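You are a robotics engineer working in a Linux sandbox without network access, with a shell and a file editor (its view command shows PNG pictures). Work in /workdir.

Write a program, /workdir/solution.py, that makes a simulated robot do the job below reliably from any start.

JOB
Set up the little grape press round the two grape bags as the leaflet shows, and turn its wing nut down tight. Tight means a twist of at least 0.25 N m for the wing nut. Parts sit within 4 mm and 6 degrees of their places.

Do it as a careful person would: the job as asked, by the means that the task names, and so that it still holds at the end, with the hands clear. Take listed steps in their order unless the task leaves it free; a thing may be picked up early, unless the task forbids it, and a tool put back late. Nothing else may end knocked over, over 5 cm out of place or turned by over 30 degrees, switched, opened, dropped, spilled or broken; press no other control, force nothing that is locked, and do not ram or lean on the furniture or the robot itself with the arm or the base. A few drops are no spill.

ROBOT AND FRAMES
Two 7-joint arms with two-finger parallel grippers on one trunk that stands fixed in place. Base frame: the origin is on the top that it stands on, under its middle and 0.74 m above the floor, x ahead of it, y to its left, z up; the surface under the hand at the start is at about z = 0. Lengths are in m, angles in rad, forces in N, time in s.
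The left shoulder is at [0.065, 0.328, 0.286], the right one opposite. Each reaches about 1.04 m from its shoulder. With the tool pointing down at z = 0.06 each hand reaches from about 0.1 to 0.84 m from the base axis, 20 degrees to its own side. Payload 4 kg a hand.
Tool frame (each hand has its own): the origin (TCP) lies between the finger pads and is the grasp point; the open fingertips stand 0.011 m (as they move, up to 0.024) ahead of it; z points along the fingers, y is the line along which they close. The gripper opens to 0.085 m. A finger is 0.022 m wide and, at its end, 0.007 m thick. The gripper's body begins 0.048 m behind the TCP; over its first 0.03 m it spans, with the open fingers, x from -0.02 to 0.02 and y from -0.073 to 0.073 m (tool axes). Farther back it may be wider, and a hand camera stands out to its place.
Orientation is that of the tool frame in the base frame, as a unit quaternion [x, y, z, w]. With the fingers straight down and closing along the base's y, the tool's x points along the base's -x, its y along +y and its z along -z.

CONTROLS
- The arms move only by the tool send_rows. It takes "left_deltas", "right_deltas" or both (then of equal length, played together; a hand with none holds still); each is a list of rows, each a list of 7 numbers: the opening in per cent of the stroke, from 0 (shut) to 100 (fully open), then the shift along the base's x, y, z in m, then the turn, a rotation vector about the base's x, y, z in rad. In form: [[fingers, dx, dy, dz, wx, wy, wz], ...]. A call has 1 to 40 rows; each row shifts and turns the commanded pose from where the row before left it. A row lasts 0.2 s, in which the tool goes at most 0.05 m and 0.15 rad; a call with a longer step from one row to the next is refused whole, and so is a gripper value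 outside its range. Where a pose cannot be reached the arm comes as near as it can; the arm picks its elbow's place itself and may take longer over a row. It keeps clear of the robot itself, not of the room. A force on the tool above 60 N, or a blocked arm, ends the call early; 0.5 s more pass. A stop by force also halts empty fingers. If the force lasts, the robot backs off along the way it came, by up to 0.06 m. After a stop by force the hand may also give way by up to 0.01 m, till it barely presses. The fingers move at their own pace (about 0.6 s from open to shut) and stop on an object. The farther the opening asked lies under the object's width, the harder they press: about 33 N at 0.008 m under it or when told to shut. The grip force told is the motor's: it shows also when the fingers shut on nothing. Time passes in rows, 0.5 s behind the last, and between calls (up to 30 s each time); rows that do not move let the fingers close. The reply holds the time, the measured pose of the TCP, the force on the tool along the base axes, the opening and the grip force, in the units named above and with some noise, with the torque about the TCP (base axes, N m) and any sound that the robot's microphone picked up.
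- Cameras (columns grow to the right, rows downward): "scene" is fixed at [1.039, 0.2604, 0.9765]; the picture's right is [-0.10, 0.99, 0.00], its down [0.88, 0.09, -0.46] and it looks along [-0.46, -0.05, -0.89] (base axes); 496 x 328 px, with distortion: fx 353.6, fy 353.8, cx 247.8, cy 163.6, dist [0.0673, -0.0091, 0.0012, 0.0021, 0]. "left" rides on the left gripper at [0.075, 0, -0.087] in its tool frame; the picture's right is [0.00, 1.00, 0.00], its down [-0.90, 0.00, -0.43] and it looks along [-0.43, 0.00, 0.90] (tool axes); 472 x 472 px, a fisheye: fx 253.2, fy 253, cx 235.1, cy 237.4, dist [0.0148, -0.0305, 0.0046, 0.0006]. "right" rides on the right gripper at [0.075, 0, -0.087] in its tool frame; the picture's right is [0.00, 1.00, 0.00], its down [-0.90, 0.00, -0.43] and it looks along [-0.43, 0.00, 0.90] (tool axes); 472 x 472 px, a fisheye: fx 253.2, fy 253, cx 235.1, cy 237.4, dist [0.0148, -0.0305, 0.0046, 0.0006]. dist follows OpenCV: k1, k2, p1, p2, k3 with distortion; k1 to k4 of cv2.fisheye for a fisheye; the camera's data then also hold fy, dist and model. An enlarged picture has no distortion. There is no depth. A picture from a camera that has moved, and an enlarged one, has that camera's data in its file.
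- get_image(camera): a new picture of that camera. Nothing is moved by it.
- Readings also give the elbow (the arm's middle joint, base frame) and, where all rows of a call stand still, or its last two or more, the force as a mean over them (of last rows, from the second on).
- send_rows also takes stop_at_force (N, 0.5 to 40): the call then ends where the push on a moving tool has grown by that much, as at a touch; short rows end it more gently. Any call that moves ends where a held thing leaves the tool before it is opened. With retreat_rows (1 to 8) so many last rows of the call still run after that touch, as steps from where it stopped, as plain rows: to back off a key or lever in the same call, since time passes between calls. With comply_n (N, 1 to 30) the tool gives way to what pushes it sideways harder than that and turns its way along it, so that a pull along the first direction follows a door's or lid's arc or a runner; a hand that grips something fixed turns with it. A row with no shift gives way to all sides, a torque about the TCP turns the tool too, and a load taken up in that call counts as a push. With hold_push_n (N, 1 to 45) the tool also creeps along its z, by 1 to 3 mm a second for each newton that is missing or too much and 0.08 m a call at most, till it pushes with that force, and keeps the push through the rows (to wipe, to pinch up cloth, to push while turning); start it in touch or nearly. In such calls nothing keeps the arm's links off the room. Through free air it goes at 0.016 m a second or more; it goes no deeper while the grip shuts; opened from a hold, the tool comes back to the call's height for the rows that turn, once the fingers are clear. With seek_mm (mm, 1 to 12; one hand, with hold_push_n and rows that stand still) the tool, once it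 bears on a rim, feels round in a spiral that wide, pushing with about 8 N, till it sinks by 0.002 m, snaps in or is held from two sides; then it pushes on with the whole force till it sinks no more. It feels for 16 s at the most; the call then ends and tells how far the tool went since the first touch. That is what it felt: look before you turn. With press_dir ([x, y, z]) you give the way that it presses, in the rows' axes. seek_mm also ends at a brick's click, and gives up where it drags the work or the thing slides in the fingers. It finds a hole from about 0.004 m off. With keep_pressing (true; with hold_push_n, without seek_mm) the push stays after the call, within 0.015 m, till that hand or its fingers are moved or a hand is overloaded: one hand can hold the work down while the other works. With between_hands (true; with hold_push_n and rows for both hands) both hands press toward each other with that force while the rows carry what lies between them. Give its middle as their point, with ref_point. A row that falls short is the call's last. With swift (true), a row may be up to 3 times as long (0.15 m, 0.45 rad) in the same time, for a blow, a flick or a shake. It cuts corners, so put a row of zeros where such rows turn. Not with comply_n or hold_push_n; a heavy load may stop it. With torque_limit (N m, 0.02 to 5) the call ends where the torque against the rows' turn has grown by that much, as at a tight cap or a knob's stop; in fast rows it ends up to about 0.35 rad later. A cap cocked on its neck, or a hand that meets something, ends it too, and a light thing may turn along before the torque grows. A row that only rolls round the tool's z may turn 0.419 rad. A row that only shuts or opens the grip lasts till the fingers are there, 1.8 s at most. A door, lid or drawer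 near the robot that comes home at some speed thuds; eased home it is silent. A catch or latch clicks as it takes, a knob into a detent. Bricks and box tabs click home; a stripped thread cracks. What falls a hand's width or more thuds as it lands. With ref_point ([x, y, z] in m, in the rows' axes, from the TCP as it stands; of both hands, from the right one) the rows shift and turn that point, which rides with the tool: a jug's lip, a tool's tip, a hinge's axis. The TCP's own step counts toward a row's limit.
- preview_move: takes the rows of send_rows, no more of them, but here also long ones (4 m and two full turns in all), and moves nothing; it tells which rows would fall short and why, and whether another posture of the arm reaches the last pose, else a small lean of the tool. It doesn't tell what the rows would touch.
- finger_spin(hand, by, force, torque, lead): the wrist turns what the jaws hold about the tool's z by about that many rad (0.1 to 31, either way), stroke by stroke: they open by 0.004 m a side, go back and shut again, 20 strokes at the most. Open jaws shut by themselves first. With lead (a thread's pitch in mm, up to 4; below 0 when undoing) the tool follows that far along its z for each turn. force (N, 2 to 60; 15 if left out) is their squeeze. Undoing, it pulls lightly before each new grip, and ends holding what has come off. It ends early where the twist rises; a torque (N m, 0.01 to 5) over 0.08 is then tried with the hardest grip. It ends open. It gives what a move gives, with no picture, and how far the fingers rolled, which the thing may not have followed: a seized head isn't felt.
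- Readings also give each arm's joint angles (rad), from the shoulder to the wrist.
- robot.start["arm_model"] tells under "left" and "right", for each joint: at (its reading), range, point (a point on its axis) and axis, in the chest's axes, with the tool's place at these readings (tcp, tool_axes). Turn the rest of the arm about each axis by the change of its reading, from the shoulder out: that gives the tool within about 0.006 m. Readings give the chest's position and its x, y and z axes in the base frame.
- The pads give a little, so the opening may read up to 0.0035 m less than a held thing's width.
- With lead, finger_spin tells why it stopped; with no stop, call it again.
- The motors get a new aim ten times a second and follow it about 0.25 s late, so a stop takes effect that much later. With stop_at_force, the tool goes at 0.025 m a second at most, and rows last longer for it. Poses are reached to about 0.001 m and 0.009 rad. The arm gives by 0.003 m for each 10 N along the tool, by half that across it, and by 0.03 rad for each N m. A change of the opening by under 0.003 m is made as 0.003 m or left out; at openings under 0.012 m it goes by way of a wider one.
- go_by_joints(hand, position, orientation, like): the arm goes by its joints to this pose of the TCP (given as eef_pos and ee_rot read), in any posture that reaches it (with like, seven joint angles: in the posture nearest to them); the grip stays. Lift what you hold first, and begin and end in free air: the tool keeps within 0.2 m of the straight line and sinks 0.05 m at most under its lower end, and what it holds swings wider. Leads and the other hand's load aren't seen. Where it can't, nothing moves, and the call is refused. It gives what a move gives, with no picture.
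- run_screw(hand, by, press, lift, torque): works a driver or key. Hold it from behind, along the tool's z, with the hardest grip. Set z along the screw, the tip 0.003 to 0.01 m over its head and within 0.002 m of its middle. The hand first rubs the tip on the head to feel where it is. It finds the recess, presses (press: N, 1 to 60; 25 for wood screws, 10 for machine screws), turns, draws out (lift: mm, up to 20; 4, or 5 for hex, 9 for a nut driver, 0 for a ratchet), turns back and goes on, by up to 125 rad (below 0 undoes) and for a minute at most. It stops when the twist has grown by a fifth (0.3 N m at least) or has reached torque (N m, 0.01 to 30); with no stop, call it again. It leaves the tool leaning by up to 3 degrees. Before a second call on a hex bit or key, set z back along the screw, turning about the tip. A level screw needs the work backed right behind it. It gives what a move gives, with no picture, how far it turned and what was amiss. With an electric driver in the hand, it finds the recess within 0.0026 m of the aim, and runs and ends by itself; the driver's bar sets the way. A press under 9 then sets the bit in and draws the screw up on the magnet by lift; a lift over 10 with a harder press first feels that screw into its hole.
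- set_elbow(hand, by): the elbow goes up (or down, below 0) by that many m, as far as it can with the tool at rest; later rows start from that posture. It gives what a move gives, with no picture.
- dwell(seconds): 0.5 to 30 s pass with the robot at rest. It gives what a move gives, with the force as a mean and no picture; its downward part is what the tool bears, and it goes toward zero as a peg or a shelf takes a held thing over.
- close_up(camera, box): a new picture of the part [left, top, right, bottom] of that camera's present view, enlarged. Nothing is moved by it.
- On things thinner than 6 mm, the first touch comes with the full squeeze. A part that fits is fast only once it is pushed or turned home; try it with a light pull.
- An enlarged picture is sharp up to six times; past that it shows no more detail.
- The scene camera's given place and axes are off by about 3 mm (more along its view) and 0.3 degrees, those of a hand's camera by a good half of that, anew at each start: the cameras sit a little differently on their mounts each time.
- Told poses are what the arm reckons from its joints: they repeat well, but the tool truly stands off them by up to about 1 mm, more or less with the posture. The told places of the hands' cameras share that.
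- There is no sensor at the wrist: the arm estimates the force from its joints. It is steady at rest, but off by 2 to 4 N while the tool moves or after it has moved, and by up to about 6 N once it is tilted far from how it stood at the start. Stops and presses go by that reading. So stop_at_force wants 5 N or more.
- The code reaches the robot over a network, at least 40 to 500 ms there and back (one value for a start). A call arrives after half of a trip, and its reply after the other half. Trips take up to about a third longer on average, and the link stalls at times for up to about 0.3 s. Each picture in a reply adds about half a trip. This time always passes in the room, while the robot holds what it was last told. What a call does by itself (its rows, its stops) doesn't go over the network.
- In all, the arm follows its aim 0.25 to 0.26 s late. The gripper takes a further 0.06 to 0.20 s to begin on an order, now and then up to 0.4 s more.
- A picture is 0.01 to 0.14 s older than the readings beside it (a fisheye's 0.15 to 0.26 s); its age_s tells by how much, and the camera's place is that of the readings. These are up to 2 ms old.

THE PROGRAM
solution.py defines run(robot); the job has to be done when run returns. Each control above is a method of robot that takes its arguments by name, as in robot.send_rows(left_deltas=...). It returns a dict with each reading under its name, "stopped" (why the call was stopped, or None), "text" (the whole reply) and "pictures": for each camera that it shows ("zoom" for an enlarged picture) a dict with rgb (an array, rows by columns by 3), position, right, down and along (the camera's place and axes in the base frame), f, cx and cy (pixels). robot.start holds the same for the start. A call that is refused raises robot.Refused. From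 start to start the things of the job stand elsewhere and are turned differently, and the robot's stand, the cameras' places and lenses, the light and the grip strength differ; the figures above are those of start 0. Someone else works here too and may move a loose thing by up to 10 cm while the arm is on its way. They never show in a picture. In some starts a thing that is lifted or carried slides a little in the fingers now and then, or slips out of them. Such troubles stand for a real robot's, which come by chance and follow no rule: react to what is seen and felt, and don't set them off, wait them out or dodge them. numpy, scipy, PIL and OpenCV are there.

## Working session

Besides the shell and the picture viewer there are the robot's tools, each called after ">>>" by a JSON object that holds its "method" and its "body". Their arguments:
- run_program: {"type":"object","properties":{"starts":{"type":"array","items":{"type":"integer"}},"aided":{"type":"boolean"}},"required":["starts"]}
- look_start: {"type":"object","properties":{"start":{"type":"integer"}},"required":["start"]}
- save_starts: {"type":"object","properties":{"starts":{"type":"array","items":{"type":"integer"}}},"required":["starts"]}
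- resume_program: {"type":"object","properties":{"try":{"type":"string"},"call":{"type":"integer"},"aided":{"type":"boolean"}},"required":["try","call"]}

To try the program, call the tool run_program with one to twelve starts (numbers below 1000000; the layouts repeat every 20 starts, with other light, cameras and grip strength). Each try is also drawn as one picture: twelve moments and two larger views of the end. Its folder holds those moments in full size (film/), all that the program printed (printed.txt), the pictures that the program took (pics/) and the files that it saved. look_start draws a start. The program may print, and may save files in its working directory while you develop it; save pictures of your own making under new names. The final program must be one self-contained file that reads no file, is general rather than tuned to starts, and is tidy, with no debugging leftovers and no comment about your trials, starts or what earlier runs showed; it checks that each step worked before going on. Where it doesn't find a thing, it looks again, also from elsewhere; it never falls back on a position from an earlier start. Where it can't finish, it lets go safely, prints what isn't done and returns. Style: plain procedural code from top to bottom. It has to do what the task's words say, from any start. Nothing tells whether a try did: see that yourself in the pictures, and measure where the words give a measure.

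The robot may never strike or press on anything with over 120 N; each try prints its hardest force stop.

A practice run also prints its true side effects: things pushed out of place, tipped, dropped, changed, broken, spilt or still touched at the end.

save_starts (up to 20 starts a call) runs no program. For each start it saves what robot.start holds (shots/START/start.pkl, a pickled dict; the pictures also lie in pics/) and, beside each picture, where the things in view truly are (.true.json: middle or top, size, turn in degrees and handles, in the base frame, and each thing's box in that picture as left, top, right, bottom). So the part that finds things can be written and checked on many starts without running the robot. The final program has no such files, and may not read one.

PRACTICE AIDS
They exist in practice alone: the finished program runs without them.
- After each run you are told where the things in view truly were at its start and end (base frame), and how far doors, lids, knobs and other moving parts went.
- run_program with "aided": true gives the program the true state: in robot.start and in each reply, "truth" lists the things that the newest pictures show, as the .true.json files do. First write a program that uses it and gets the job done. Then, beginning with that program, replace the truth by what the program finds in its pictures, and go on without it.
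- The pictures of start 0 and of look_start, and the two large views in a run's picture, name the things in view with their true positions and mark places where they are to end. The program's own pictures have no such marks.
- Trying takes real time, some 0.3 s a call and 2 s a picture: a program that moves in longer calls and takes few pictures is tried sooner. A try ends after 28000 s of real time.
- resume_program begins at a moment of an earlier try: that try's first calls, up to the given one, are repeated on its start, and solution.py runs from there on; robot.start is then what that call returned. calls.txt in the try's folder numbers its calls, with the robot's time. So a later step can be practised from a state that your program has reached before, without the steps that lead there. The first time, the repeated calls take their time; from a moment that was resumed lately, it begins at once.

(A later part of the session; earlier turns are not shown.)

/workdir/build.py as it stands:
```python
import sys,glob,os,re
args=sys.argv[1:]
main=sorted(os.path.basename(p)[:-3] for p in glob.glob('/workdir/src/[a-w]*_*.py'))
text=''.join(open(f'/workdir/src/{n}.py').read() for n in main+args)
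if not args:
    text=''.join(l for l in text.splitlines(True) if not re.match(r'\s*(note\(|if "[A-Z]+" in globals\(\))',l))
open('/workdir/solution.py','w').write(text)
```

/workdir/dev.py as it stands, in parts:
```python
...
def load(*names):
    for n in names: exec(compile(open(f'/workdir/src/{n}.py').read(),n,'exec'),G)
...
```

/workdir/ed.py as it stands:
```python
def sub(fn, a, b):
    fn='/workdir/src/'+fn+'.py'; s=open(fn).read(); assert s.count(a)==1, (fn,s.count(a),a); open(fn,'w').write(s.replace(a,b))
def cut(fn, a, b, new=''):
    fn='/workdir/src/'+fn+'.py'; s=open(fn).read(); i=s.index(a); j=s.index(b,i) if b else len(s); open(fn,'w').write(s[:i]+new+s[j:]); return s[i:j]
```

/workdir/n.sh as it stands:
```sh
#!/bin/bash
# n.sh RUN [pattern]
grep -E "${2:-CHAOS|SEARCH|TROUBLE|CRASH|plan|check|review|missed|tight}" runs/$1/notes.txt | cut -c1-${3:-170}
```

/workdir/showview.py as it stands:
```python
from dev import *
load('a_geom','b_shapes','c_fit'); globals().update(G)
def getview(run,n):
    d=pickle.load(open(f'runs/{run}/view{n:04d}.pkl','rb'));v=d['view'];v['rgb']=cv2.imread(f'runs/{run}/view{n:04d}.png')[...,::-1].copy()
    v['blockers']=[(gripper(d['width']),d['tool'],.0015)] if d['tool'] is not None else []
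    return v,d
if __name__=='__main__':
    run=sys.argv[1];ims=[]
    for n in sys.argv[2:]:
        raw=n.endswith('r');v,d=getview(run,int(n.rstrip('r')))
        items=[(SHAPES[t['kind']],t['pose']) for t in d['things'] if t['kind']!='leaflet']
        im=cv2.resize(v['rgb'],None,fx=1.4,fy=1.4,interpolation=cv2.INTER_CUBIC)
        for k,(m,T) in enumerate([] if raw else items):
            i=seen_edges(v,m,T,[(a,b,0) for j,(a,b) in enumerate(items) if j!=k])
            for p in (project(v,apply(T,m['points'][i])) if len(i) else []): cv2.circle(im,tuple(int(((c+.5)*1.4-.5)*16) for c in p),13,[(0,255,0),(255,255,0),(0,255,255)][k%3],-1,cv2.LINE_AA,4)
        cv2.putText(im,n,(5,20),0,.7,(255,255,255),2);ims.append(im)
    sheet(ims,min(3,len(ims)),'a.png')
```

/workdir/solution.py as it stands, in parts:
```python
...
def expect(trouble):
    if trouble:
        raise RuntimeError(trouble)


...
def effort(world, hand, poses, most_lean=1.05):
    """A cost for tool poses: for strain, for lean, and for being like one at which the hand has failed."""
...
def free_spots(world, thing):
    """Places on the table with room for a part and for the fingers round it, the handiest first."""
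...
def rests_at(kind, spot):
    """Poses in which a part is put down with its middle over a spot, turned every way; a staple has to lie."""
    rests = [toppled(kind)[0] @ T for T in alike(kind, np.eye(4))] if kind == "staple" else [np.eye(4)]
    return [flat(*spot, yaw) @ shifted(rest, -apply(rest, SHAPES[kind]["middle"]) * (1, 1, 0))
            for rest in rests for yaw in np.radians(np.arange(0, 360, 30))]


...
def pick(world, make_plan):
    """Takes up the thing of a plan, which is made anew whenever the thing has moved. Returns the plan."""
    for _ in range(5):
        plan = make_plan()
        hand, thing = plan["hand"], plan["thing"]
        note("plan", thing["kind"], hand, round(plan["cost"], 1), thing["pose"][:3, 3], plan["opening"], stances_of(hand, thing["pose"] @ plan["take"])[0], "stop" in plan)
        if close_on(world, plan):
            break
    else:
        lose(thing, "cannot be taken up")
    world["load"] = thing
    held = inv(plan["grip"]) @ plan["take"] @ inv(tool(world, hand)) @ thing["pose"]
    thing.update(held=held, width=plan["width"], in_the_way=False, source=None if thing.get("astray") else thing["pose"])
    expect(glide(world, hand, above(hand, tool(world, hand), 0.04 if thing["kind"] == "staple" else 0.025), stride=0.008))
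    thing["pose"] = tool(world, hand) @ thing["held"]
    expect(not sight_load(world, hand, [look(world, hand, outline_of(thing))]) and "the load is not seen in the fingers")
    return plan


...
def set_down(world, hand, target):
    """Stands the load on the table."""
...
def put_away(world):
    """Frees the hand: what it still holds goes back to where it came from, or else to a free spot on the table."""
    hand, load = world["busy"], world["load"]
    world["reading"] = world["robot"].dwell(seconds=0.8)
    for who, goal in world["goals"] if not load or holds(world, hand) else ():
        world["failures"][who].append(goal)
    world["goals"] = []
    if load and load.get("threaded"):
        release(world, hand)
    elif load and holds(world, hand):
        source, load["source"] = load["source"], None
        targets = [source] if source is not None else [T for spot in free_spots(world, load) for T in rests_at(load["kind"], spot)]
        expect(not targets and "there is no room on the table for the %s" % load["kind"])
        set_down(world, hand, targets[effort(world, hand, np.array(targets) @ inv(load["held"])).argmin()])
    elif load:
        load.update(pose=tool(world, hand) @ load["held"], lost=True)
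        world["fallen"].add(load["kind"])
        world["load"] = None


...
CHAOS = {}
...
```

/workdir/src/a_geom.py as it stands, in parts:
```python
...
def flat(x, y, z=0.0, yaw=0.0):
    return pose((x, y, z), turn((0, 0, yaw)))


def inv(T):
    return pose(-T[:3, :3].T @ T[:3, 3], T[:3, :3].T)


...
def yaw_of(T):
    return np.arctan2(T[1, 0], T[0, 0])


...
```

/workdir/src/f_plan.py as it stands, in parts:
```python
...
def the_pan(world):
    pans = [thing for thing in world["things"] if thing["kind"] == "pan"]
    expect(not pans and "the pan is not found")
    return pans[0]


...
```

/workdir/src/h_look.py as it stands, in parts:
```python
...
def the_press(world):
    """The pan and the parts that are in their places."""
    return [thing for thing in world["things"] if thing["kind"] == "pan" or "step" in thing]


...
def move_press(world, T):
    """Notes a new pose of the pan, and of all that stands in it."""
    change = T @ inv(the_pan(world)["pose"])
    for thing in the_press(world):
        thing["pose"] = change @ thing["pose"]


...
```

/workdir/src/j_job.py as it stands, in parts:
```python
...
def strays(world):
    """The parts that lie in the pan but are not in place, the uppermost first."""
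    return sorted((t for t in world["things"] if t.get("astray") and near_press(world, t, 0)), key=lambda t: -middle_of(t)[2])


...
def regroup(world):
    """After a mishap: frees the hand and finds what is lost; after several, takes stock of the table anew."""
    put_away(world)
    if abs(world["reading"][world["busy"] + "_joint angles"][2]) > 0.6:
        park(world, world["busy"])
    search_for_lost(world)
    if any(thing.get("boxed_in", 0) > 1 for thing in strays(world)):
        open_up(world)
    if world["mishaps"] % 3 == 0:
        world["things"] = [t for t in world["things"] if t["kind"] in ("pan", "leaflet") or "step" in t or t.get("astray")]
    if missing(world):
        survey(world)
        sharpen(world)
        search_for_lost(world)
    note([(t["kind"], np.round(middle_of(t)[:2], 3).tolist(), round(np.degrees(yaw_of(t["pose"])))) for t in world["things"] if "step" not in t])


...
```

>>> {"method": "run_program", "body": {"starts": [58,60,61], "aided": true}}

```text
start 58: the program ran to its end; ended at 3187 s after 1023 calls; force stops 0; side effects: none; picture: runs/024_start58/film.png
truly, at the start (base frame, m): press pan middle [0.391, 0.104, 0.105], turned 45.0 degrees; basket half middle [0.148, 0.182, 0.05], turned 6.0 degrees; staple middle [0.486, -0.051, 0.033], turned 135.0 degrees; grape bag middle [0.228, 0.003, 0.025], turned -88.0 degrees; press board middle [0.254, -0.194, 0.015], turned -125.0 degrees; press block middle [0.388, -0.153, 0.011], turned 119.0 degrees; press block middle [0.207, -0.343, 0.011], turned -169.0 degrees; basket half middle [0.473, 0.371, 0.05], turned 52.0 degrees; staple middle [0.546, 0.008, 0.033], turned 135.0 degrees; grape bag middle [0.538, 0.231, 0.025], turned -91.0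 degrees; press board middle [0.778, 0.353, 0.015], turned 48.0 degrees; press block middle [0.671, 0.238, 0.011], turned 29.0 degrees; press block middle [0.742, 0.165, 0.011], turned -156.0 degrees; thrust plate middle [0.017, -0.146, 0.013], turned -46.0 degrees; wing nut middle [0.66, 0.492, 0.017], turned 0.0 degrees; leaflet middle [0.379, 0.567, 0.133], turned 32.0 degrees
truly, at the end (base frame, m): 
Trouble: stopped in row 19 (left hand): the held thing left the tool; the commanded pose is now the measured one
Trouble: chaos drop
Trouble: stopped in row 9 (left hand): the held thing left the tool; the commanded pose is now the measured one
Trouble: chaos drop
Trouble: chaos drop
Trouble: the plate cannot be gripped where it lies
Trouble: the plate cannot be gripped where it lies
Trouble: the plate cannot be gripped where it lies
Trouble: the plate cannot be gripped where it lies
Trouble: the block is not where it was
Trouble: the board is not where it was
Trouble: the staple is not where it was
Trouble: the load is not seen in the fingers
Trouble: stopped in row 17 (right hand): the held thing left the tool; the commanded pose is now the measured one
Trouble: stopped in row 5 (right hand): the held thing left the tool; the commanded pose is now the measured one
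Trouble: the left hand fell short of its goal
Trouble: the left hand fell short of its goal
Trouble: the left hand fell short of its goal
Trouble: the left hand fell short of its goal
Trouble: the left hand fell short of its goal
Trouble: the left hand fell short of its goal
Trouble: the left hand fell short of its goal
Not done: bag (2), half (2), staple (2), board (2), block (2), block (2), plate (1), nut (1).

start 60: the program ran to its end; ended at 1141 s after 438 calls; force stops 0; side effects: none; picture: runs/024_start60/film.png
truly, at the start (base frame, m): press pan middle [0.424, 0.157, 0.105], turned 49.0 degrees; basket half middle [0.154, -0.015, 0.05], turned -134.0 degrees; staple middle [0.522, -0.016, 0.033], turned 135.0 degrees; grape bag middle [0.287, -0.071, 0.025], turned 128.0 degrees; press board middle [0.186, -0.253, 0.015], turned -156.0 degrees; press block middle [0.369, -0.146, 0.011], turned 81.0 degrees; press block middle [0.353, -0.002, 0.011], turned 156.0 degrees; basket half middle [0.548, 0.444, 0.05], turned -127.0 degrees; staple middle [0.581, 0.044, 0.033], turned 135.0 degrees; grape bag middle [0.648, 0.178, 0.025], turned 141.0 degrees; press board middle [0.706, 0.285, 0.015], turned -54.0 degrees; press block middle [0.861, 0.313, 0.011], turned -11.0 degrees; press block middle [0.729, 0.435, 0.011], turned -175.0 degrees; thrust plate middle [0.138, 0.166, 0.013], turned 132.0 degrees; wing nut middle [0.58, 0.306, 0.017], turned -44.0 degrees; leaflet middle [0.344, 0.551, 0.133], turned 49.0 degrees
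truly, at the end (base frame, m): press pan middle [0.424, 0.157, 0.105], turned 49.0 degrees; basket half middle [0.445, 0.14, 0.09], turned -131.0 degrees; staple middle [0.47, 0.23, 0.128], turned -131.0 degrees; press board middle [0.391, 0.188, 0.105], turned 48.0 degrees; press block middle [0.39, 0.141, 0.131], turned 135.0 degrees; press block middle [0.431, 0.186, 0.131], turned 142.0 degrees; basket half middle [0.385, 0.192, 0.09], turned 49.0 degrees; staple middle [0.36, 0.102, 0.128], turned 49.0 degrees; press board middle [0.439, 0.144, 0.105], turned -131.0 degrees; press block middle [0.432, 0.145, 0.153], turned -134.0 degrees; press block middle [0.254, 0.155, 0.011], turned 119.0 degrees; thrust plate middle [0.044, 0.154, 0.013], turned 31.0 degrees; wing nut middle [0.58, 0.306, 0.017], turned -44.0 degrees; leaflet middle [0.344, 0.551, 0.133], turned 49.0 degrees
Trouble: chaos drop
Trouble: chaos drop
Trouble: stopped in row 12 (left hand): the held thing left the tool; the commanded pose is now the measured one
Trouble: chaos drop
Trouble: the plate cannot be gripped where it lies
Trouble: the plate cannot be gripped where it lies
Trouble: the plate cannot be gripped where it lies
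Trouble: the plate cannot be gripped where it lies
Not done: plate (1), nut (1).

start 61: the program ran to its end; ended at 2532 s after 818 calls; force stops 0; side effects: none; picture: runs/024_start61/film.png
truly, at the start (base frame, m): press pan middle [0.423, 0.113, 0.105], turned 57.0 degrees; basket half middle [0.203, 0.019, 0.05], turned 135.0 degrees; staple middle [0.522, -0.086, 0.033], turned 135.0 degrees; grape bag middle [0.285, -0.16, 0.025], turned -20.0 degrees; press board middle [0.19, -0.254, 0.015], turned -3.0 degrees; press block middle [0.363, -0.208, 0.011], turned 30.0 degrees; press block middle [0.298, -0.319, 0.011], turned 11.0 degrees; basket half middle [0.633, 0.495, 0.05], turned -127.0 degrees; staple middle [0.581, -0.027, 0.033], turned 135.0 degrees; grape bag middle [0.536, 0.329, 0.025], turned 130.0 degrees; press board middle [0.716, 0.223, 0.015], turned 36.0 degrees; press block middle [0.63, 0.162, 0.011], turned 120.0 degrees; press block middle [0.774, 0.174, 0.011], turned 41.0 degrees; thrust plate middle [0.097, -0.115, 0.013], turned -155.0 degrees; wing nut middle [0.654, 0.35, 0.017], turned -92.0 degrees; leaflet middle [0.373, 0.495, 0.133], turned 43.0 degrees
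truly, at the end (base frame, m): press pan middle [0.423, 0.113, 0.105], turned 57.0 degrees; basket half middle [0.379, 0.14, 0.09], turned 58.0 degrees; staple middle [0.461, -0.168, 0.005], turned 121.0 degrees; press board middle [0.439, 0.103, 0.105], turned -122.0 degrees; press block middle [0.584, 0.437, 0.011], turned -90.0 degrees; press block middle [0.433, 0.304, 0.011], turned -90.0 degrees; basket half middle [0.447, 0.099, 0.09], turned -122.0 degrees; staple middle [0.5, 0.253, 0.005], turned -90.0 degrees; grape bag middle [0.438, 0.104, 0.065], turned -123.0 degrees; press board middle [0.385, 0.137, 0.105], turned 58.0 degrees; press block middle [0.294, -0.055, 0.011], turned 1.0 degrees; press block middle [0.589, 0.215, 0.011], turned -60.0 degrees; thrust plate middle [0.221, 0.103, 0.013], turned 136.0 degrees; wing nut middle [0.377, -0.085, 0.017], turned 78.0 degrees; leaflet middle [0.373, 0.495, 0.133], turned 43.0 degrees
Trouble: chaos drop
Trouble: chaos drop
Trouble: chaos drop
Trouble: chaos drop
Trouble: chaos drop
Trouble: the plate is not where it was
Trouble: the block is not where it was
Trouble: the block is not where it was
Trouble: the block is not where it was
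Trouble: the board cannot be gripped where it lies
Trouble: the board cannot be gripped where it lies
Trouble: the half is not where it was
Trouble: the board cannot be gripped where it lies
Trouble: the board cannot be gripped where it lies
Not done: bag (2), half (2), staple (2), board (2), block (2), block (2), plate (1), nut (1).
```

```bash
cd /workdir && ./n.sh 024_start58 "CHAOS|SEARCH|TROUBLE|CRASH|plan|missed|tight" 150 | tail -n +14 | head -70
```

```text
[235] plan block left 3.7 [0.386, -0.151, 0.0] 0.042 [-0.966, 0.529, 0.05, 0.0, -0.105, -0.095] False
[244] CHAOS block ('press', (0, 0, 0), 0.0)
[247] TROUBLE chaos drop [0.34, 0.12, 0.243]
[255] SEARCH block 0.76 [0.354, 0.104, 0.142] 13 [([0.353, 0.103, 0.142], 133.0, 14), ([0.207, -0.343, 0.011], -169.0, 0), ([0.671, 0.238, 0.011], 29.
[255] plan block right 4.5 [0.352, 0.106, 0.131] 0.042 [1.056, 0.536, 0.189, 0.0, -0.08, -1.871] False
[277] plan block left 1.5 [0.673, 0.241, 0.0] 0.042 [-0.091, 0.666, 0.05, 0.0, 0.105, 0.607] False
[288] TROUBLE stopped in row 9 (left hand): the held thing left the tool; the commanded pose is now the measured one [0.679, 0.222, 0.053]
[296] SEARCH block 0.86 [0.664, 0.224, 0.01] 1 [([0.361, 0.092, 0.131], 135.0, 0), ([0.207, -0.343, 0.011], -169.0, 0), ([0.664, 0.223, 0.011], 25.0, 
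[296] plan block left 1.5 [0.664, 0.224, 0.0] 0.042 [-0.123, 0.661, 0.05, 0.0, 0.105, 0.564] False
[305] CHAOS block ('press', (0, 0, 0), 0.0)
[309] TROUBLE chaos drop [0.376, 0.096, 0.269]
[317] SEARCH block 0.57 [0.409, 0.129, 0.135] 8 [([0.361, 0.093, 0.131], 135.0, 0), ([0.207, -0.343, 0.011], -169.0, 0), ([0.187, 0.034, 0.011], 170.0
[342] SEARCH block 0.89 [0.187, 0.034, 0.01] 1 [([0.361, 0.093, 0.131], 135.0, 0), ([0.207, -0.343, 0.011], -169.0, 0), ([0.187, 0.034, 0.011], 170.0,
[342] plan block right 1.5 [0.187, 0.034, 0.0] 0.042 [1.093, 0.399, 0.05, 0.0, -0.105, 1.875] False
[361] plan block left 1.5 [0.208, -0.341, 0.0] 0.042 [-1.271, 0.693, 0.05, 0.0, -0.105, -1.712] False
[382] plan plate left 0.9 [0.017, -0.143, 0.0] 0.056 [-1.524, 0.491, 0.052, 0.0, 0.209, 1.266] False
[391] CHAOS plate ('press', (0, 0, 0), 0.01)
[394] TROUBLE chaos drop [0.388, 0.12, 0.331]
[402] SEARCH plate 0.78 [0.419, 0.152, 0.149] 159 [([0.418, 0.151, 0.15], -73.0, 158)]
[409] SEARCH block 0.79 [0.423, 0.071, 0.151] 6 [([0.362, 0.092, 0.131], 134.0, 0), ([0.422, 0.07, 0.152], -152.0, 5), ([0.336, 0.161, 0.151], 44.0, 1
[416] SEARCH block 0.82 [0.336, 0.162, 0.15] 0 [([0.362, 0.092, 0.131], 134.0, 0), ([0.422, 0.07, 0.152], -152.0, 5), ([0.336, 0.161, 0.151], 44.0, 18
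[416] plan block left 1.4 [0.422, 0.072, 0.141] 0.034 [-0.641, 0.477, 0.191, -0.098, -0.014, -2.008] True
[432] plan block left 1.1 [0.336, 0.162, 0.139] 0.034 [-0.55, 0.321, 0.193, 0.007, 0.005, -1.823] True
[447] TROUBLE the plate cannot be gripped where it lies [0.272, -0.068, 0.111]
[455] SEARCH plate 0.79 [0.419, 0.151, 0.149] 159 []
[455] TROUBLE the plate cannot be gripped where it lies [0.418, 0.152, 0.277]
[463] SEARCH plate 0.8 [0.419, 0.151, 0.149] 159 []
[463] plan block left 4.4 [0.362, 0.092, 0.12] 0.029 [-0.627, 0.299, 0.168, 0.0, -0.209, -0.178] True
[478] TROUBLE the plate cannot be gripped where it lies [0.503, 0.42, 0.111]
[486] SEARCH plate 0.8 [0.419, 0.152, 0.15] 158 []
[486] plan board right 5.2 [0.384, 0.114, 0.089] 0.027 [1.033, 0.473, 0.15, -0.01, -0.204, -0.233] True
[494] missed [0.004, 0.003]
[496] plan board left 4.2 [0.382, 0.112, 0.09] 0.027 [-0.74, 0.344, 0.151, 0.026, 0.127, -1.608] True
[514] TROUBLE the plate cannot be gripped where it lies [0.626, 0.175, 0.123]
[522] SEARCH plate 0.74 [0.437, 0.118, 0.153] 129 []
[522] plan block left 4.5 [0.405, 0.127, 0.12] 0.029 [-0.496, 0.342, 0.171, 0.006, -0.099, -0.277] True
[524] TROUBLE the block is not where it was [0.384, 0.147, 0.238]
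[532] SEARCH block 0.42 [0.513, 0.012, 0.042] 14 []
[573] SEARCH block 0.52 [0.305, 0.478, 0.131] 6 []
[580] SEARCH block 0.53 [0.394, 0.529, 0.125] 21 []
[587] SEARCH block 0.43 [0.527, 0.948, -0.001] 20 []
[587] plan staple left 10.2 [0.326, 0.053, 0.099] 0.054 [-1.33, 0.452, 0.099, 0.037, 0.726, -0.957] True
[603] plan half left 2.0 [0.383, 0.114, 0.039] 0.022 [-0.789, 0.441, 0.165, -0.003, 0.207, -1.721] True
[609] missed [0.008, 0.007]
[611] plan board left 4.4 [0.385, 0.114, 0.09] 0.027 [-0.736, 0.412, 0.153, 0.002, -0.109, 1.511] True
[617] missed [0.032, 0.023]
[619] plan board left 7.4 [0.385, 0.116, 0.092] 0.027 [-0.751, 0.416, 0.153, -0.022, 0.128, -1.646] True
[625] missed [0.032, 0.013]
[627] TROUBLE the board is not where it was [0.387, 0.078, 0.222]
[635] SEARCH board 0.31 [0.516, -0.007, 0.037] 22 []
[676] SEARCH board 0.37 [0.479, 0.995, 0.043] 90 []
[683] SEARCH block 0.51 [0.304, 0.477, 0.128] 4 []
[690] SEARCH block 0.53 [0.393, 0.528, 0.125] 22 []
[690] plan half left 2.2 [0.383, 0.113, 0.039] 0.04 [-0.956, 0.398, 0.147, -0.003, -0.399, 1.307] True
[696] missed [0.015, 0.005]
[698] plan half left 2.6 [0.385, 0.113, 0.038] 0.04 [-1.037, 0.388, 0.127, 0.009, 0.518, -1.753] True
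[704] missed [0.015, 0.005]
[706] plan half left 2.8 [0.382, 0.113, 0.041] 0.022 [-0.602, 0.473, 0.17, 0.003, 0.134, 0.959] True
[712] missed [0.019, 0.004]
[714] plan half left 1.1 [0.383, 0.115, 0.038] 0.04 [-0.208, 0.35, 0.142, 0.005, 0.407, 1.153] True
[730] plan staple left 18.8 [0.443, 0.174, 0.098] 0.046 [0.146, 0.535, 0.043, 0.113, -0.946, -2.386] True
[739] missed [0.0, 0.005]
[741] plan staple left 15.3 [0.44, 0.179, 0.097] 0.041 [0.104, 0.584, 0.018, -0.015, 1.038, 0.69] True
[744] TROUBLE the staple is not where it was [0.456, 0.197, 0.236]
[752] SEARCH staple 0.42 [0.384, 0.069, 0.144] 5 []
[794] SEARCH board 0.37 [0.506, 0.956, 0.025] 99 []
[794] plan half right 2.1 [0.383, 0.116, 0.038] 0.04 [0.977, 0.4, 0.139, 0.008, -0.421, -0.628] True
[801] missed [0.017, 0.012]
[803] plan half right 2.9 [0.382, 0.113, 0.037] 0.04 [0.979, 0.404, 0.141, 0.004, 0.407, 2.508] True
[809] missed [0.016, 0.011]
```

View /workdir/runs/024_start58/film.png

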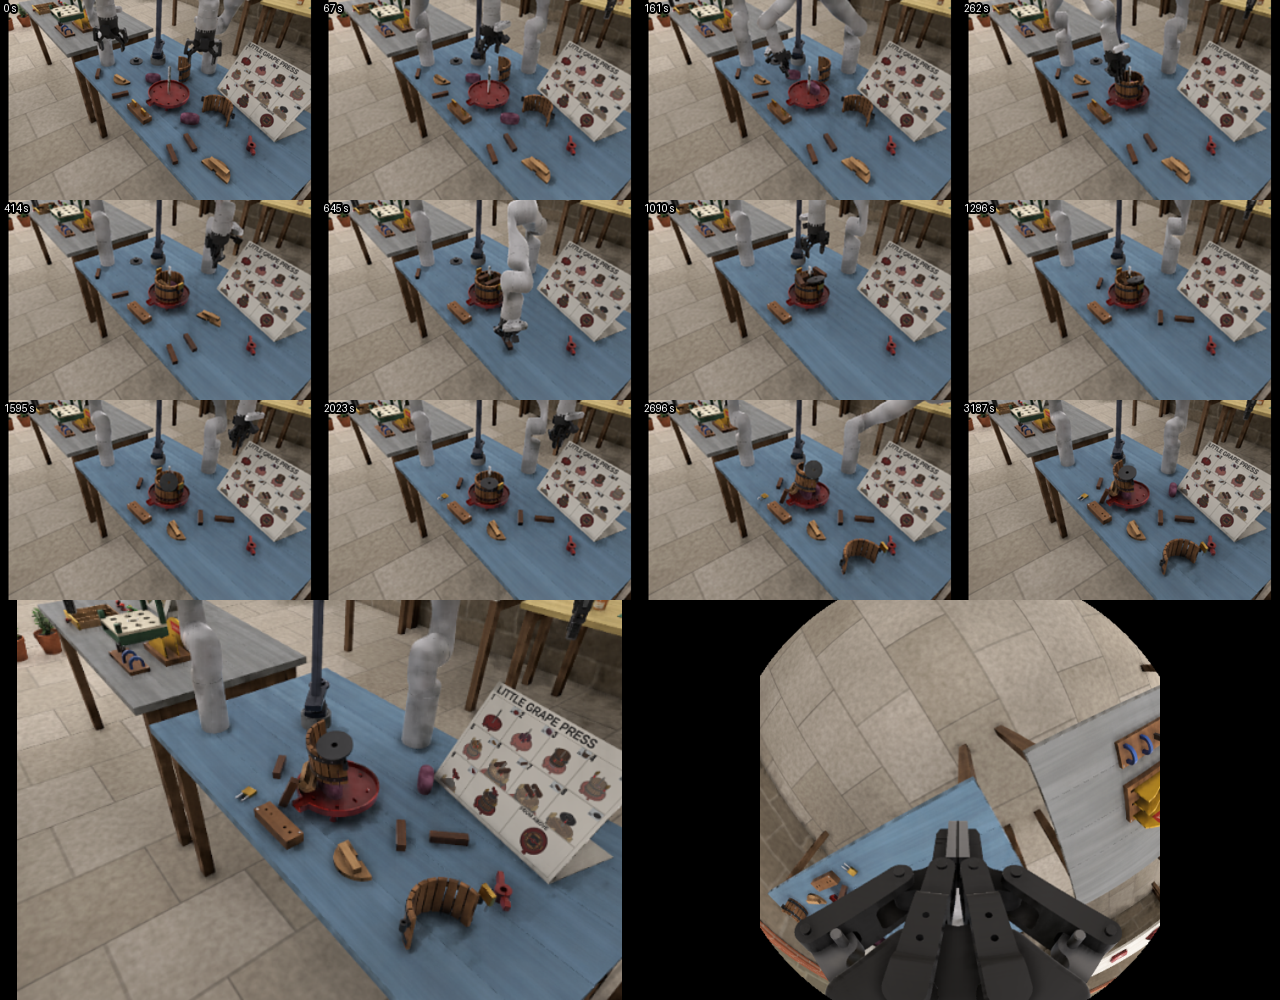

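```bash
cd /workdir && cat > t_drops.py <<'E'
import glob,re,json
for f in sorted(glob.glob('runs/*/notes.txt')):
    L=open(f).read().split('\n');plan=None
    for i,l in enumerate(L):
        if ' plan ' in l: plan=l
        if 'TROUBLE' in l and ('left the tool' in l or 'has left the fingers' in l) and plan:
            n=lambda s:int(s[1:s.index(']')])
            print(f[5:-10],plan.split()[2],n(l)-n(plan),re.search(r'\[[-\d., ]+\]',plan[6:]).group(0),re.search(r'row \d+|$',l).group(0),l[l.rindex('['):] if l.endswith(']') else '')
E
python t_drops.py; grep -n "" runs/024_start58/calls.txt | sed -n '283,289p' | cut -c1-200
```

```text
019_start23 bag 8 [0.615, 0.247, 0.0] row 9 [0.589, 0.233, 0.084]
019_start23 bag 10 [0.615, 0.247, 0.0]  [0.589, 0.233, 0.084]
019_start23 bag 9 [0.27, 0.045, 0.0] row 8 [0.273, 0.016, 0.081]
019_start23 half 10 [0.517, 0.41, 0.0] row 7 [0.418, 0.347, 0.147]
019_start29 half 11 [0.487, 0.466, 0.0] row 10 [0.628, 0.298, 0.146]
019_start30 bag 10 [0.425, -0.159, 0.0] row 6 [0.411, -0.131, 0.08]
019_start30 plate 12 [-0.048, -0.235, 0.0] row 32 [-0.058, -0.204, 0.164]
019_start33 board 10 [0.419, -0.027, 0.0] row 26 [0.305, 0.123, 0.079]
022_start13 bag 12 [0.344, 0.134, 0.0] row 11 [0.39, 0.177, 0.12]
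022_start4 half 10 [0.598, 0.369, 0.0] row 10 [0.568, 0.397, 0.138]
023_start46 plate 10 [0.197, -0.138, 0.0] row 17 [0.255, -0.04, 0.057]
023_start49 plate 8 [0.079, -0.109, 0.0] row 6 [0.079, -0.11, 0.057]
023_start54 half 13 [0.161, 0.063, 0.0] row 10 [0.317, 0.062, 0.182]
023_start54 block 10 [0.721, 0.156, 0.0] row 10 [0.595, 0.171, 0.056]
023_start57 board 8 [0.453, 0.717, 0.0] row 6 [0.425, 0.695, 0.066]
023_start57 block 9 [0.58, -0.012, 0.0] row 6 [0.559, -0.022, 0.058]
024_start58 board 10 [0.802, 0.335, 0.0] row 19 [0.43, 0.295, 0.077]
024_start58 block 11 [0.673, 0.241, 0.0] row 9 [0.679, 0.222, 0.053]
024_start58 half 11 [0.379, 0.112, 0.039] row 17 [0.372, 0.049, 0.333]
024_start58 bag 11 [0.362, 0.135, 0.04] row 5 [0.339, 0.118, 0.192]
024_start60 block 10 [0.861, 0.313, 0.0] row 12 [0.67, 0.207, 0.058]
283:283 635.8 s send_rows
284:284 638.0 s send_rows
285:285 639.6 s send_rows
286:286 641.4 s send_rows
287:287 641.5 s close_up
288:288 643.8 s send_rows
289:289 645.2 s dwell
```

```bash
cd /workdir && ./n.sh 024_start60 "CHAOS|SEARCH|TROUBLE|CRASH|plan|missed|tight" 130 | tail -n 14; echo; ./n.sh 024_start61 "CHAOS|SEARCH|TROUBLE|CRASH|plan|missed|tight" 130 | grep -A26 "CHAOS plate"; ./n.sh 024_start61 review 100 | head -30
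```

```text
[314] plan block left 1.5 [0.757, 0.242, 0.0] 0.042 [-0.15, 0.647, 0.05, 0.0, -0.105, 0.299] False
[334] plan plate right 0.2 [0.14, 0.167, 0.0] 0.056 [1.412, 0.503, 0.056, 0.0, 0.0, 0.161] False
[344] CHAOS plate ('press', (0, 0, 0), 0.01)
[347] TROUBLE chaos drop [0.394, 0.163, 0.327]
[358] SEARCH plate 0.45 [0.291, 0.166, 0.048] 109 [([0.044, 0.154, 0.013], 31.0, 180)]
[383] SEARCH plate 0.81 [0.045, 0.154, 0.013] 178 [([0.044, 0.154, 0.013], 31.0, 180)]
[383] TROUBLE the plate cannot be gripped where it lies [0.121, 0.138, 0.277]
[391] SEARCH plate 0.81 [0.045, 0.154, 0.013] 178 [([0.044, 0.154, 0.013], 31.0, 180)]
[391] TROUBLE the plate cannot be gripped where it lies [0.118, 0.134, 0.276]
[399] SEARCH plate 0.82 [0.045, 0.154, 0.013] 178 [([0.044, 0.154, 0.013], 31.0, 180)]
[419] TROUBLE the plate cannot be gripped where it lies [0.246, -0.095, 0.396]
[427] SEARCH plate 0.82 [0.045, 0.154, 0.013] 178 [([0.044, 0.154, 0.013], 31.0, 180)]
[427] TROUBLE the plate cannot be gripped where it lies [0.118, 0.134, 0.276]
[435] SEARCH plate 0.83 [0.045, 0.154, 0.012] 178 [([0.044, 0.154, 0.013], 31.0, 180)]

[346] CHAOS plate ('press', (0, 0, 0), 0.01)
[349] TROUBLE chaos drop [0.438, 0.078, 0.328]
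[357] SEARCH plate 0.78 [0.494, -0.002, 0.012] 0 [([0.495, -0.002, 0.013], -56.0, 0)]
[366] SEARCH plate 0.75 [0.494, -0.001, 0.014] 1 [([0.495, -0.002, 0.013], -56.0, 0)]
[374] SEARCH block 0.8 [0.434, 0.114, 0.152] 1 [([0.429, 0.142, 0.131], -34.0, 0), ([0.391, 0.104, 0.131], 143.0, 0), ([0.386, 0.1
[374] plan block right 2.0 [0.385, 0.14, 0.142] 0.042 [0.954, 0.633, 0.195, 0.009, 0.103, -0.057] True
[390] plan block right 1.3 [0.434, 0.114, 0.141] 0.042 [0.868, 0.6, 0.196, -0.01, 0.002, -0.23] True
[406] plan block left 8.2 [0.397, 0.1, 0.121] 0.029 [-0.582, 0.355, 0.177, -0.012, -0.105, -0.06] False
[427] plan block right 1.5 [0.22, 0.104, 0.0] 0.042 [1.107, 0.485, 0.05, 0.0, -0.105, 2.035] False
[448] plan block left 1.5 [0.304, -0.052, 0.0] 0.042 [-1.128, 0.454, 0.05, 0.0, 0.105, -1.49] False
[469] plan plate left 0.2 [0.494, -0.001, 0.0] 0.056 [-0.652, 0.546, 0.056, 0.0, 0.0, -0.59] False
[488] plan nut left 0.0 [0.654, 0.351, 0.0] 0.054 [0.036, 0.594, 0.053, 0.0, 0.0, -1.645] False
[497] CHAOS nut ('press', (0, 0, 0), 0.01)
[500] TROUBLE chaos drop [0.446, 0.116, 0.323]
[510] SEARCH nut 0.83 [0.447, 0.117, 0.187] 0 [([0.447, 0.117, 0.187], -122.0, 0)]
[517] SEARCH half 0.67 [0.376, 0.128, 0.09] 177 [([0.38, 0.14, 0.09], 58.0, 0), ([0.446, 0.099, 0.09], -122.0, 0)]
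[517] plan nut left 10.3 [0.447, 0.117, 0.17] 0.054 [-0.144, 0.585, 0.137, 0.24, 0.739, 1.041] True
[533] plan plate right 0.2 [0.41, 0.116, 0.165] 0.066 [0.899, 0.567, 0.22, -0.001, -0.01, 1.679] True
[539] TROUBLE the plate is not where it was [0.41, 0.115, 0.286]
[549] SEARCH plate 0.79 [0.411, 0.12, 0.177] 0 [([0.411, 0.12, 0.177], -32.0, 0)]
[549] plan plate right 0.2 [0.411, 0.12, 0.164] 0.056 [0.908, 0.57, 0.22, 0.003, 0.001, -2.016] True
[566] plan block left 1.4 [0.432, 0.1, 0.142] 0.052 [-0.611, 0.439, 0.194, -0.0, -0.003, -1.497] True
[582] plan block left 1.1 [0.389, 0.14, 0.142] 0.042 [-0.399, 0.386, 0.192, -0.001, -0.105, -1.754] True
[584] TROUBLE the block is not where it was [0.398, 0.153, 0.26]
[592] SEARCH block 0.77 [0.387, 0.136, 0.153] 1 [([0.429, 0.142, 0.131], -33.0, 0), ([0.397, 0.096, 0.131], 147.0, 0), ([0.294, -0
[592] plan block left 1.1 [0.387, 0.137, 0.143] 0.042 [-0.391, 0.395, 0.193, 0.024, 0.103, 1.382] True
[608] plan block left 2.3 [0.425, 0.138, 0.121] 0.034 [-0.471, 0.353, 0.17, 0.008, -0.125, -0.129] True
[192] review bag 0.0 0.0 0 0.0
[192] review bag 0.76 0.0 0 0.0
[192] review half 0.9 0.91 1557 0.401
[192] review half 0.9 0.89 634 0.199
[192] review staple 0.96 0.96 257 1.104
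[192] review staple 0.99 1.0 270 1.724
[192] review board 0.93 0.93 881 0.627
[254] review bag 0.0 0.0 0 0.0
[254] review bag 0.0 0.0 0 0.0
[254] review half 0.89 0.91 1343 1.562
[254] review half 0.89 0.9 1508 1.718
[254] review staple 0.84 0.89 348 1.513
[254] review staple 0.88 0.88 394 1.846
[254] review board 0.87 0.9 384 1.399
[254] review board 0.87 0.9 485 1.89
[254] review block 0.98 0.98 405 1.477
[318] review bag 0.0 0.0 0 0.0
[318] review bag 0.0 0.0 0 0.0
[318] review half 0.88 0.88 1210 0.893
[318] review half 0.88 0.88 1385 0.385
[318] review staple 0.98 0.98 369 1.558
[318] review staple 1.0 1.0 342 1.582
[318] review board 0.9 0.9 346 0.947
[318] review board 0.91 0.91 338 0.884
[318] review block 0.98 0.99 261 0.801
[318] review block 0.96 0.97 194 0.266
[318] review block 0.92 0.93 447 0.664
[366] review bag 0.0 0.0 0 0.0
[366] review bag 0.0 0.0 0 0.0
[366] review half 0.74 0.78 556 2.19
```

```bash
cd /workdir && grep -E "^\[(366|374|510|517)\] review" runs/024_start61/notes.txt | cut -c1-80 | awk '{printf "%s %s %s %s %s %s | ", $1,$3,$4,$5,$6,$7} END{print ""}'; ls runs/024_start61/view05[01]*.png; python showview.py 024_start61 504 506 508 510 2>&1 | tail -1
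```

```text
[366] bag 0.0 0.0 0 0.0 | [366] bag 0.0 0.0 0 0.0 | [366] half 0.74 0.78 556 2.19 | [366] half 0.77 0.77 2322 2.166 | [366] staple 0.6 1.0 9 2.566 | [366] staple 0.89 0.9 410 1.706 | [366] board 0.64 0.7 179 2.087 | [366] board 0.69 0.74 267 2.3 | [366] block 0.64 0.73 208 1.775 | [366] block 0.34 0.6 171 5.34 | [366] block 0.5 0.93 138 4.768 | [366] block 0.26 0.4 342 3.905 | [374] bag 0.0 0.0 0 0.0 | [374] bag 0.0 0.0 0 0.0 | [374] half 0.88 0.9 1003 1.33 | [374] half 0.91 0.92 1502 0.955 | [374] staple 0.96 0.97 329 1.337 | [374] staple 0.94 0.94 298 1.006 | [374] board 0.92 0.92 328 1.811 | [374] board 0.91 0.92 362 1.519 | [374] block 0.92 0.94 221 1.333 | [510] bag 0.0 0.0 0 0.0 | [510] bag 0.0 0.0 0 0.0 | [510] half 0.54 0.6 1380 7.568 | [510] half 0.56 0.6 1043 8.336 | [510] staple 0.96 0.96 50 4.046 | [510] staple 0.88 0.96 45 1.501 | [510] board 0.72 0.76 140 8.56 | [510] board 0.72 0.71 141 1.869 | [510] block 0.25 0.76 34 8.024 | [510] block 0.86 0.7 20 4.857 | [510] block 0.81 0.9 62 4.602 | [510] block 0.48 0.82 96 8.4 | [510] plate 0.45 0.46 514 1.495 | [517] bag 0.0 0.0 0 0.0 | [517] bag 0.0 0.0 0 0.0 | [517] half 0.53 0.57 668 1.331 | 
runs/024_start61/view0505.png
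runs/024_start61/view0507.png
runs/024_start61/view0510.png
runs/024_start61/view0512.png
runs/024_start61/view0514.png
runs/024_start61/view0517.png
runs/024_start61/view0519.png
FileNotFoundError: [Errno 2] No such file or directory: 'runs/024_start61/view0504.pkl'
```

```bash
cd /workdir && python showview.py 024_start61 505 507 510 2>&1 | tail -1; python - <<'E'
import pickle
for n in (474,490,505,510,517,535):
    import glob
    f=sorted(f for f in glob.glob('runs/024_start61/view*.pkl') if int(f[-8:-4])>=n)[0]
    d=pickle.load(open(f,'rb'));print(f[-8:-4],[(t['centre'],t['yaw']) for t in d['truth'] if 'pan' in t['name']],[t['pose'][:2,3].round(4) for t in d['things'] if t['kind']=='pan'])
E
```

```text
0478 [([0.423, 0.113, 0.105], 57.0)] [array([0.4122, 0.1187])]
0490 [([0.423, 0.113, 0.105], 57.0)] [array([0.4107, 0.1162])]
0505 [([0.423, 0.113, 0.105], 57.0)] [array([0.4107, 0.1162])]
0510 [([0.423, 0.113, 0.105], 57.0)] [array([0.4107, 0.1162])]
0517 [([0.423, 0.113, 0.105], 57.0)] [array([0.4107, 0.1162])]
0539 [([0.423, 0.113, 0.105], 57.0)] [array([0.4107, 0.1162])]
```

View /workdir/v/a.png

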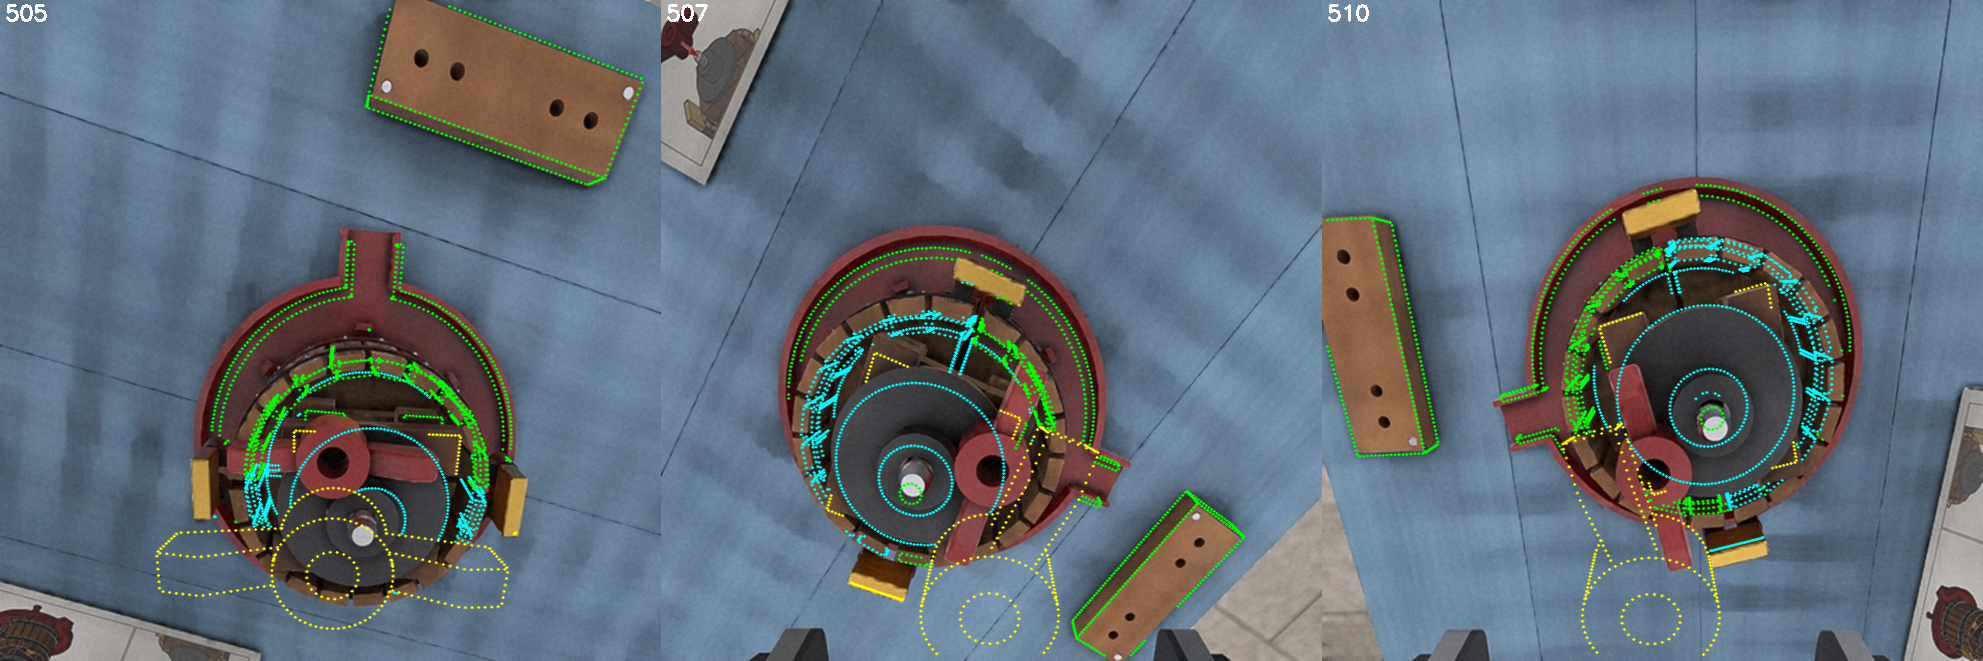

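```bash
cd /workdir && python - <<'E'
from ed import *
sub('h_look','''    change = T @ inv(the_pan(world)["pose"])
    for thing in the_press(world):
        thing["pose"] = change @ thing["pose"]
''','''    pan, level = the_pan(world), flat(*T[:2, 3], 0, yaw_of(T))
    for thing in (t for t in world["things"] if "step" in t):
        thing["pose"] = level @ inv(pan["pose"]) @ thing["pose"]
    pan["pose"] = level
''')
sub('j_job','''if any(thing.get("boxed_in", 0) > 1 for thing in strays(world)):''','''if any(thing.get("boxed_in", 0) > 1 and thing["kind"] in ("bag", "half", "staple") for thing in strays(world)):''')
E
grep -B6 -A1 "fell short" runs/024_start58/notes.txt | cut -c1-200 | head -40; tail -5 runs/024_start58/calls.txt
```

```text
[990] joints left [-0.324, 0.017, 0.433, 0.018, -0.096, 0.148, 0.136]
[991] locate bag [((0.93), 149, (2.6))]
[993] locate bag [((0.92), 152, (3.1))]
[996] grip 0.038 27.0 [0.001, 0.004]
[998] load bag 0.62 98 30 [-5.702, 12.291] [-11.849, -0.372, 6.572] [-0.141, 29.305, 0.097] w 0.038
[999] joints left [0.191, -0.204, -0.321, 0.339, 0.03, -0.177, -0.286]
[1000] TROUBLE the left hand fell short of its goal [0.359, 0.305, 0.16]
[1002] joints left [0.167, -0.215, -0.229, 0.365, 0.028, -0.179, -0.192]
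[1003] TROUBLE the left hand fell short of its goal [0.35, 0.32, 0.158]
[1005] joints left [0.174, -0.222, -0.215, 0.374, 0.047, -0.177, -0.173]
[1006] TROUBLE the left hand fell short of its goal [0.348, 0.331, 0.16]
[1008] joints left [0.175, -0.227, -0.204, 0.375, 0.06, -0.181, -0.155]
[1009] TROUBLE the left hand fell short of its goal [0.349, 0.338, 0.16]
[1011] joints left [0.175, -0.229, -0.195, 0.37, 0.067, -0.179, -0.139]
[1012] TROUBLE the left hand fell short of its goal [0.35, 0.342, 0.16]
[1014] joints left [0.123, -0.236, -0.077, 0.382, 0.021, -0.184, -0.056]
[1015] TROUBLE the left hand fell short of its goal [0.347, 0.344, 0.158]
[1017] joints left [0.137, -0.236, -0.108, 0.379, 0.04, -0.179, -0.071]
[1018] TROUBLE the left hand fell short of its goal [0.347, 0.346, 0.159]
[1023] joints left [-0.361, -0.006, 0.372, 0.006, -0.002, 0.004, 0.009]
1019 3177.1 s send_rows
1020 3178.5 s send_rows
1021 3180.3 s send_rows
1022 3182.7 s send_rows
1023 3187.3 s send_rows
```

```bash
cd /workdir && python - <<'E'
from ed import *
cut('j_job','''        source, load["source"] = load["source"], None
''','''    elif load:
''','''        targets = load["source"] + [T for spot in free_spots(world, load) for T in rests_at(load["kind"], spot)]
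        expect(not targets and "there is no room on the table for the %s" % load["kind"])
        costs = effort(world, hand, np.array(targets) @ inv(load["held"]), 1.3)
        costs[:len(load["source"])] -= 4
        load["source"] = []
        set_down(world, hand, targets[costs.argmin()])
''')
sub('i_work','source=None if thing.get("astray") else thing["pose"])','source=[] if thing.get("astray") else [thing["pose"]])')
E
cat > src/x_c1.py <<'E'


MOST_MISHAPS = 4
CHAOS.update(staple=[None, ("press", (0, 0, 0), 0.0)], board=[("press", (0, 0, 0), 0.0)], block=[("press", (0, 0, 0), 0.0), None, None, None, ("press", (0, 0, 0), 0.0)], plate=[("table", (0, 0, 0), 0.15)], nut=[("table", (0, 0, 0), 0.15), ("press", (0, 0, 0), 0.01)])
E
python build.py x_dev x_chaos x_c1 && python -c "import ast;ast.parse(open('solution.py').read())"
```

```text
(no output)
```

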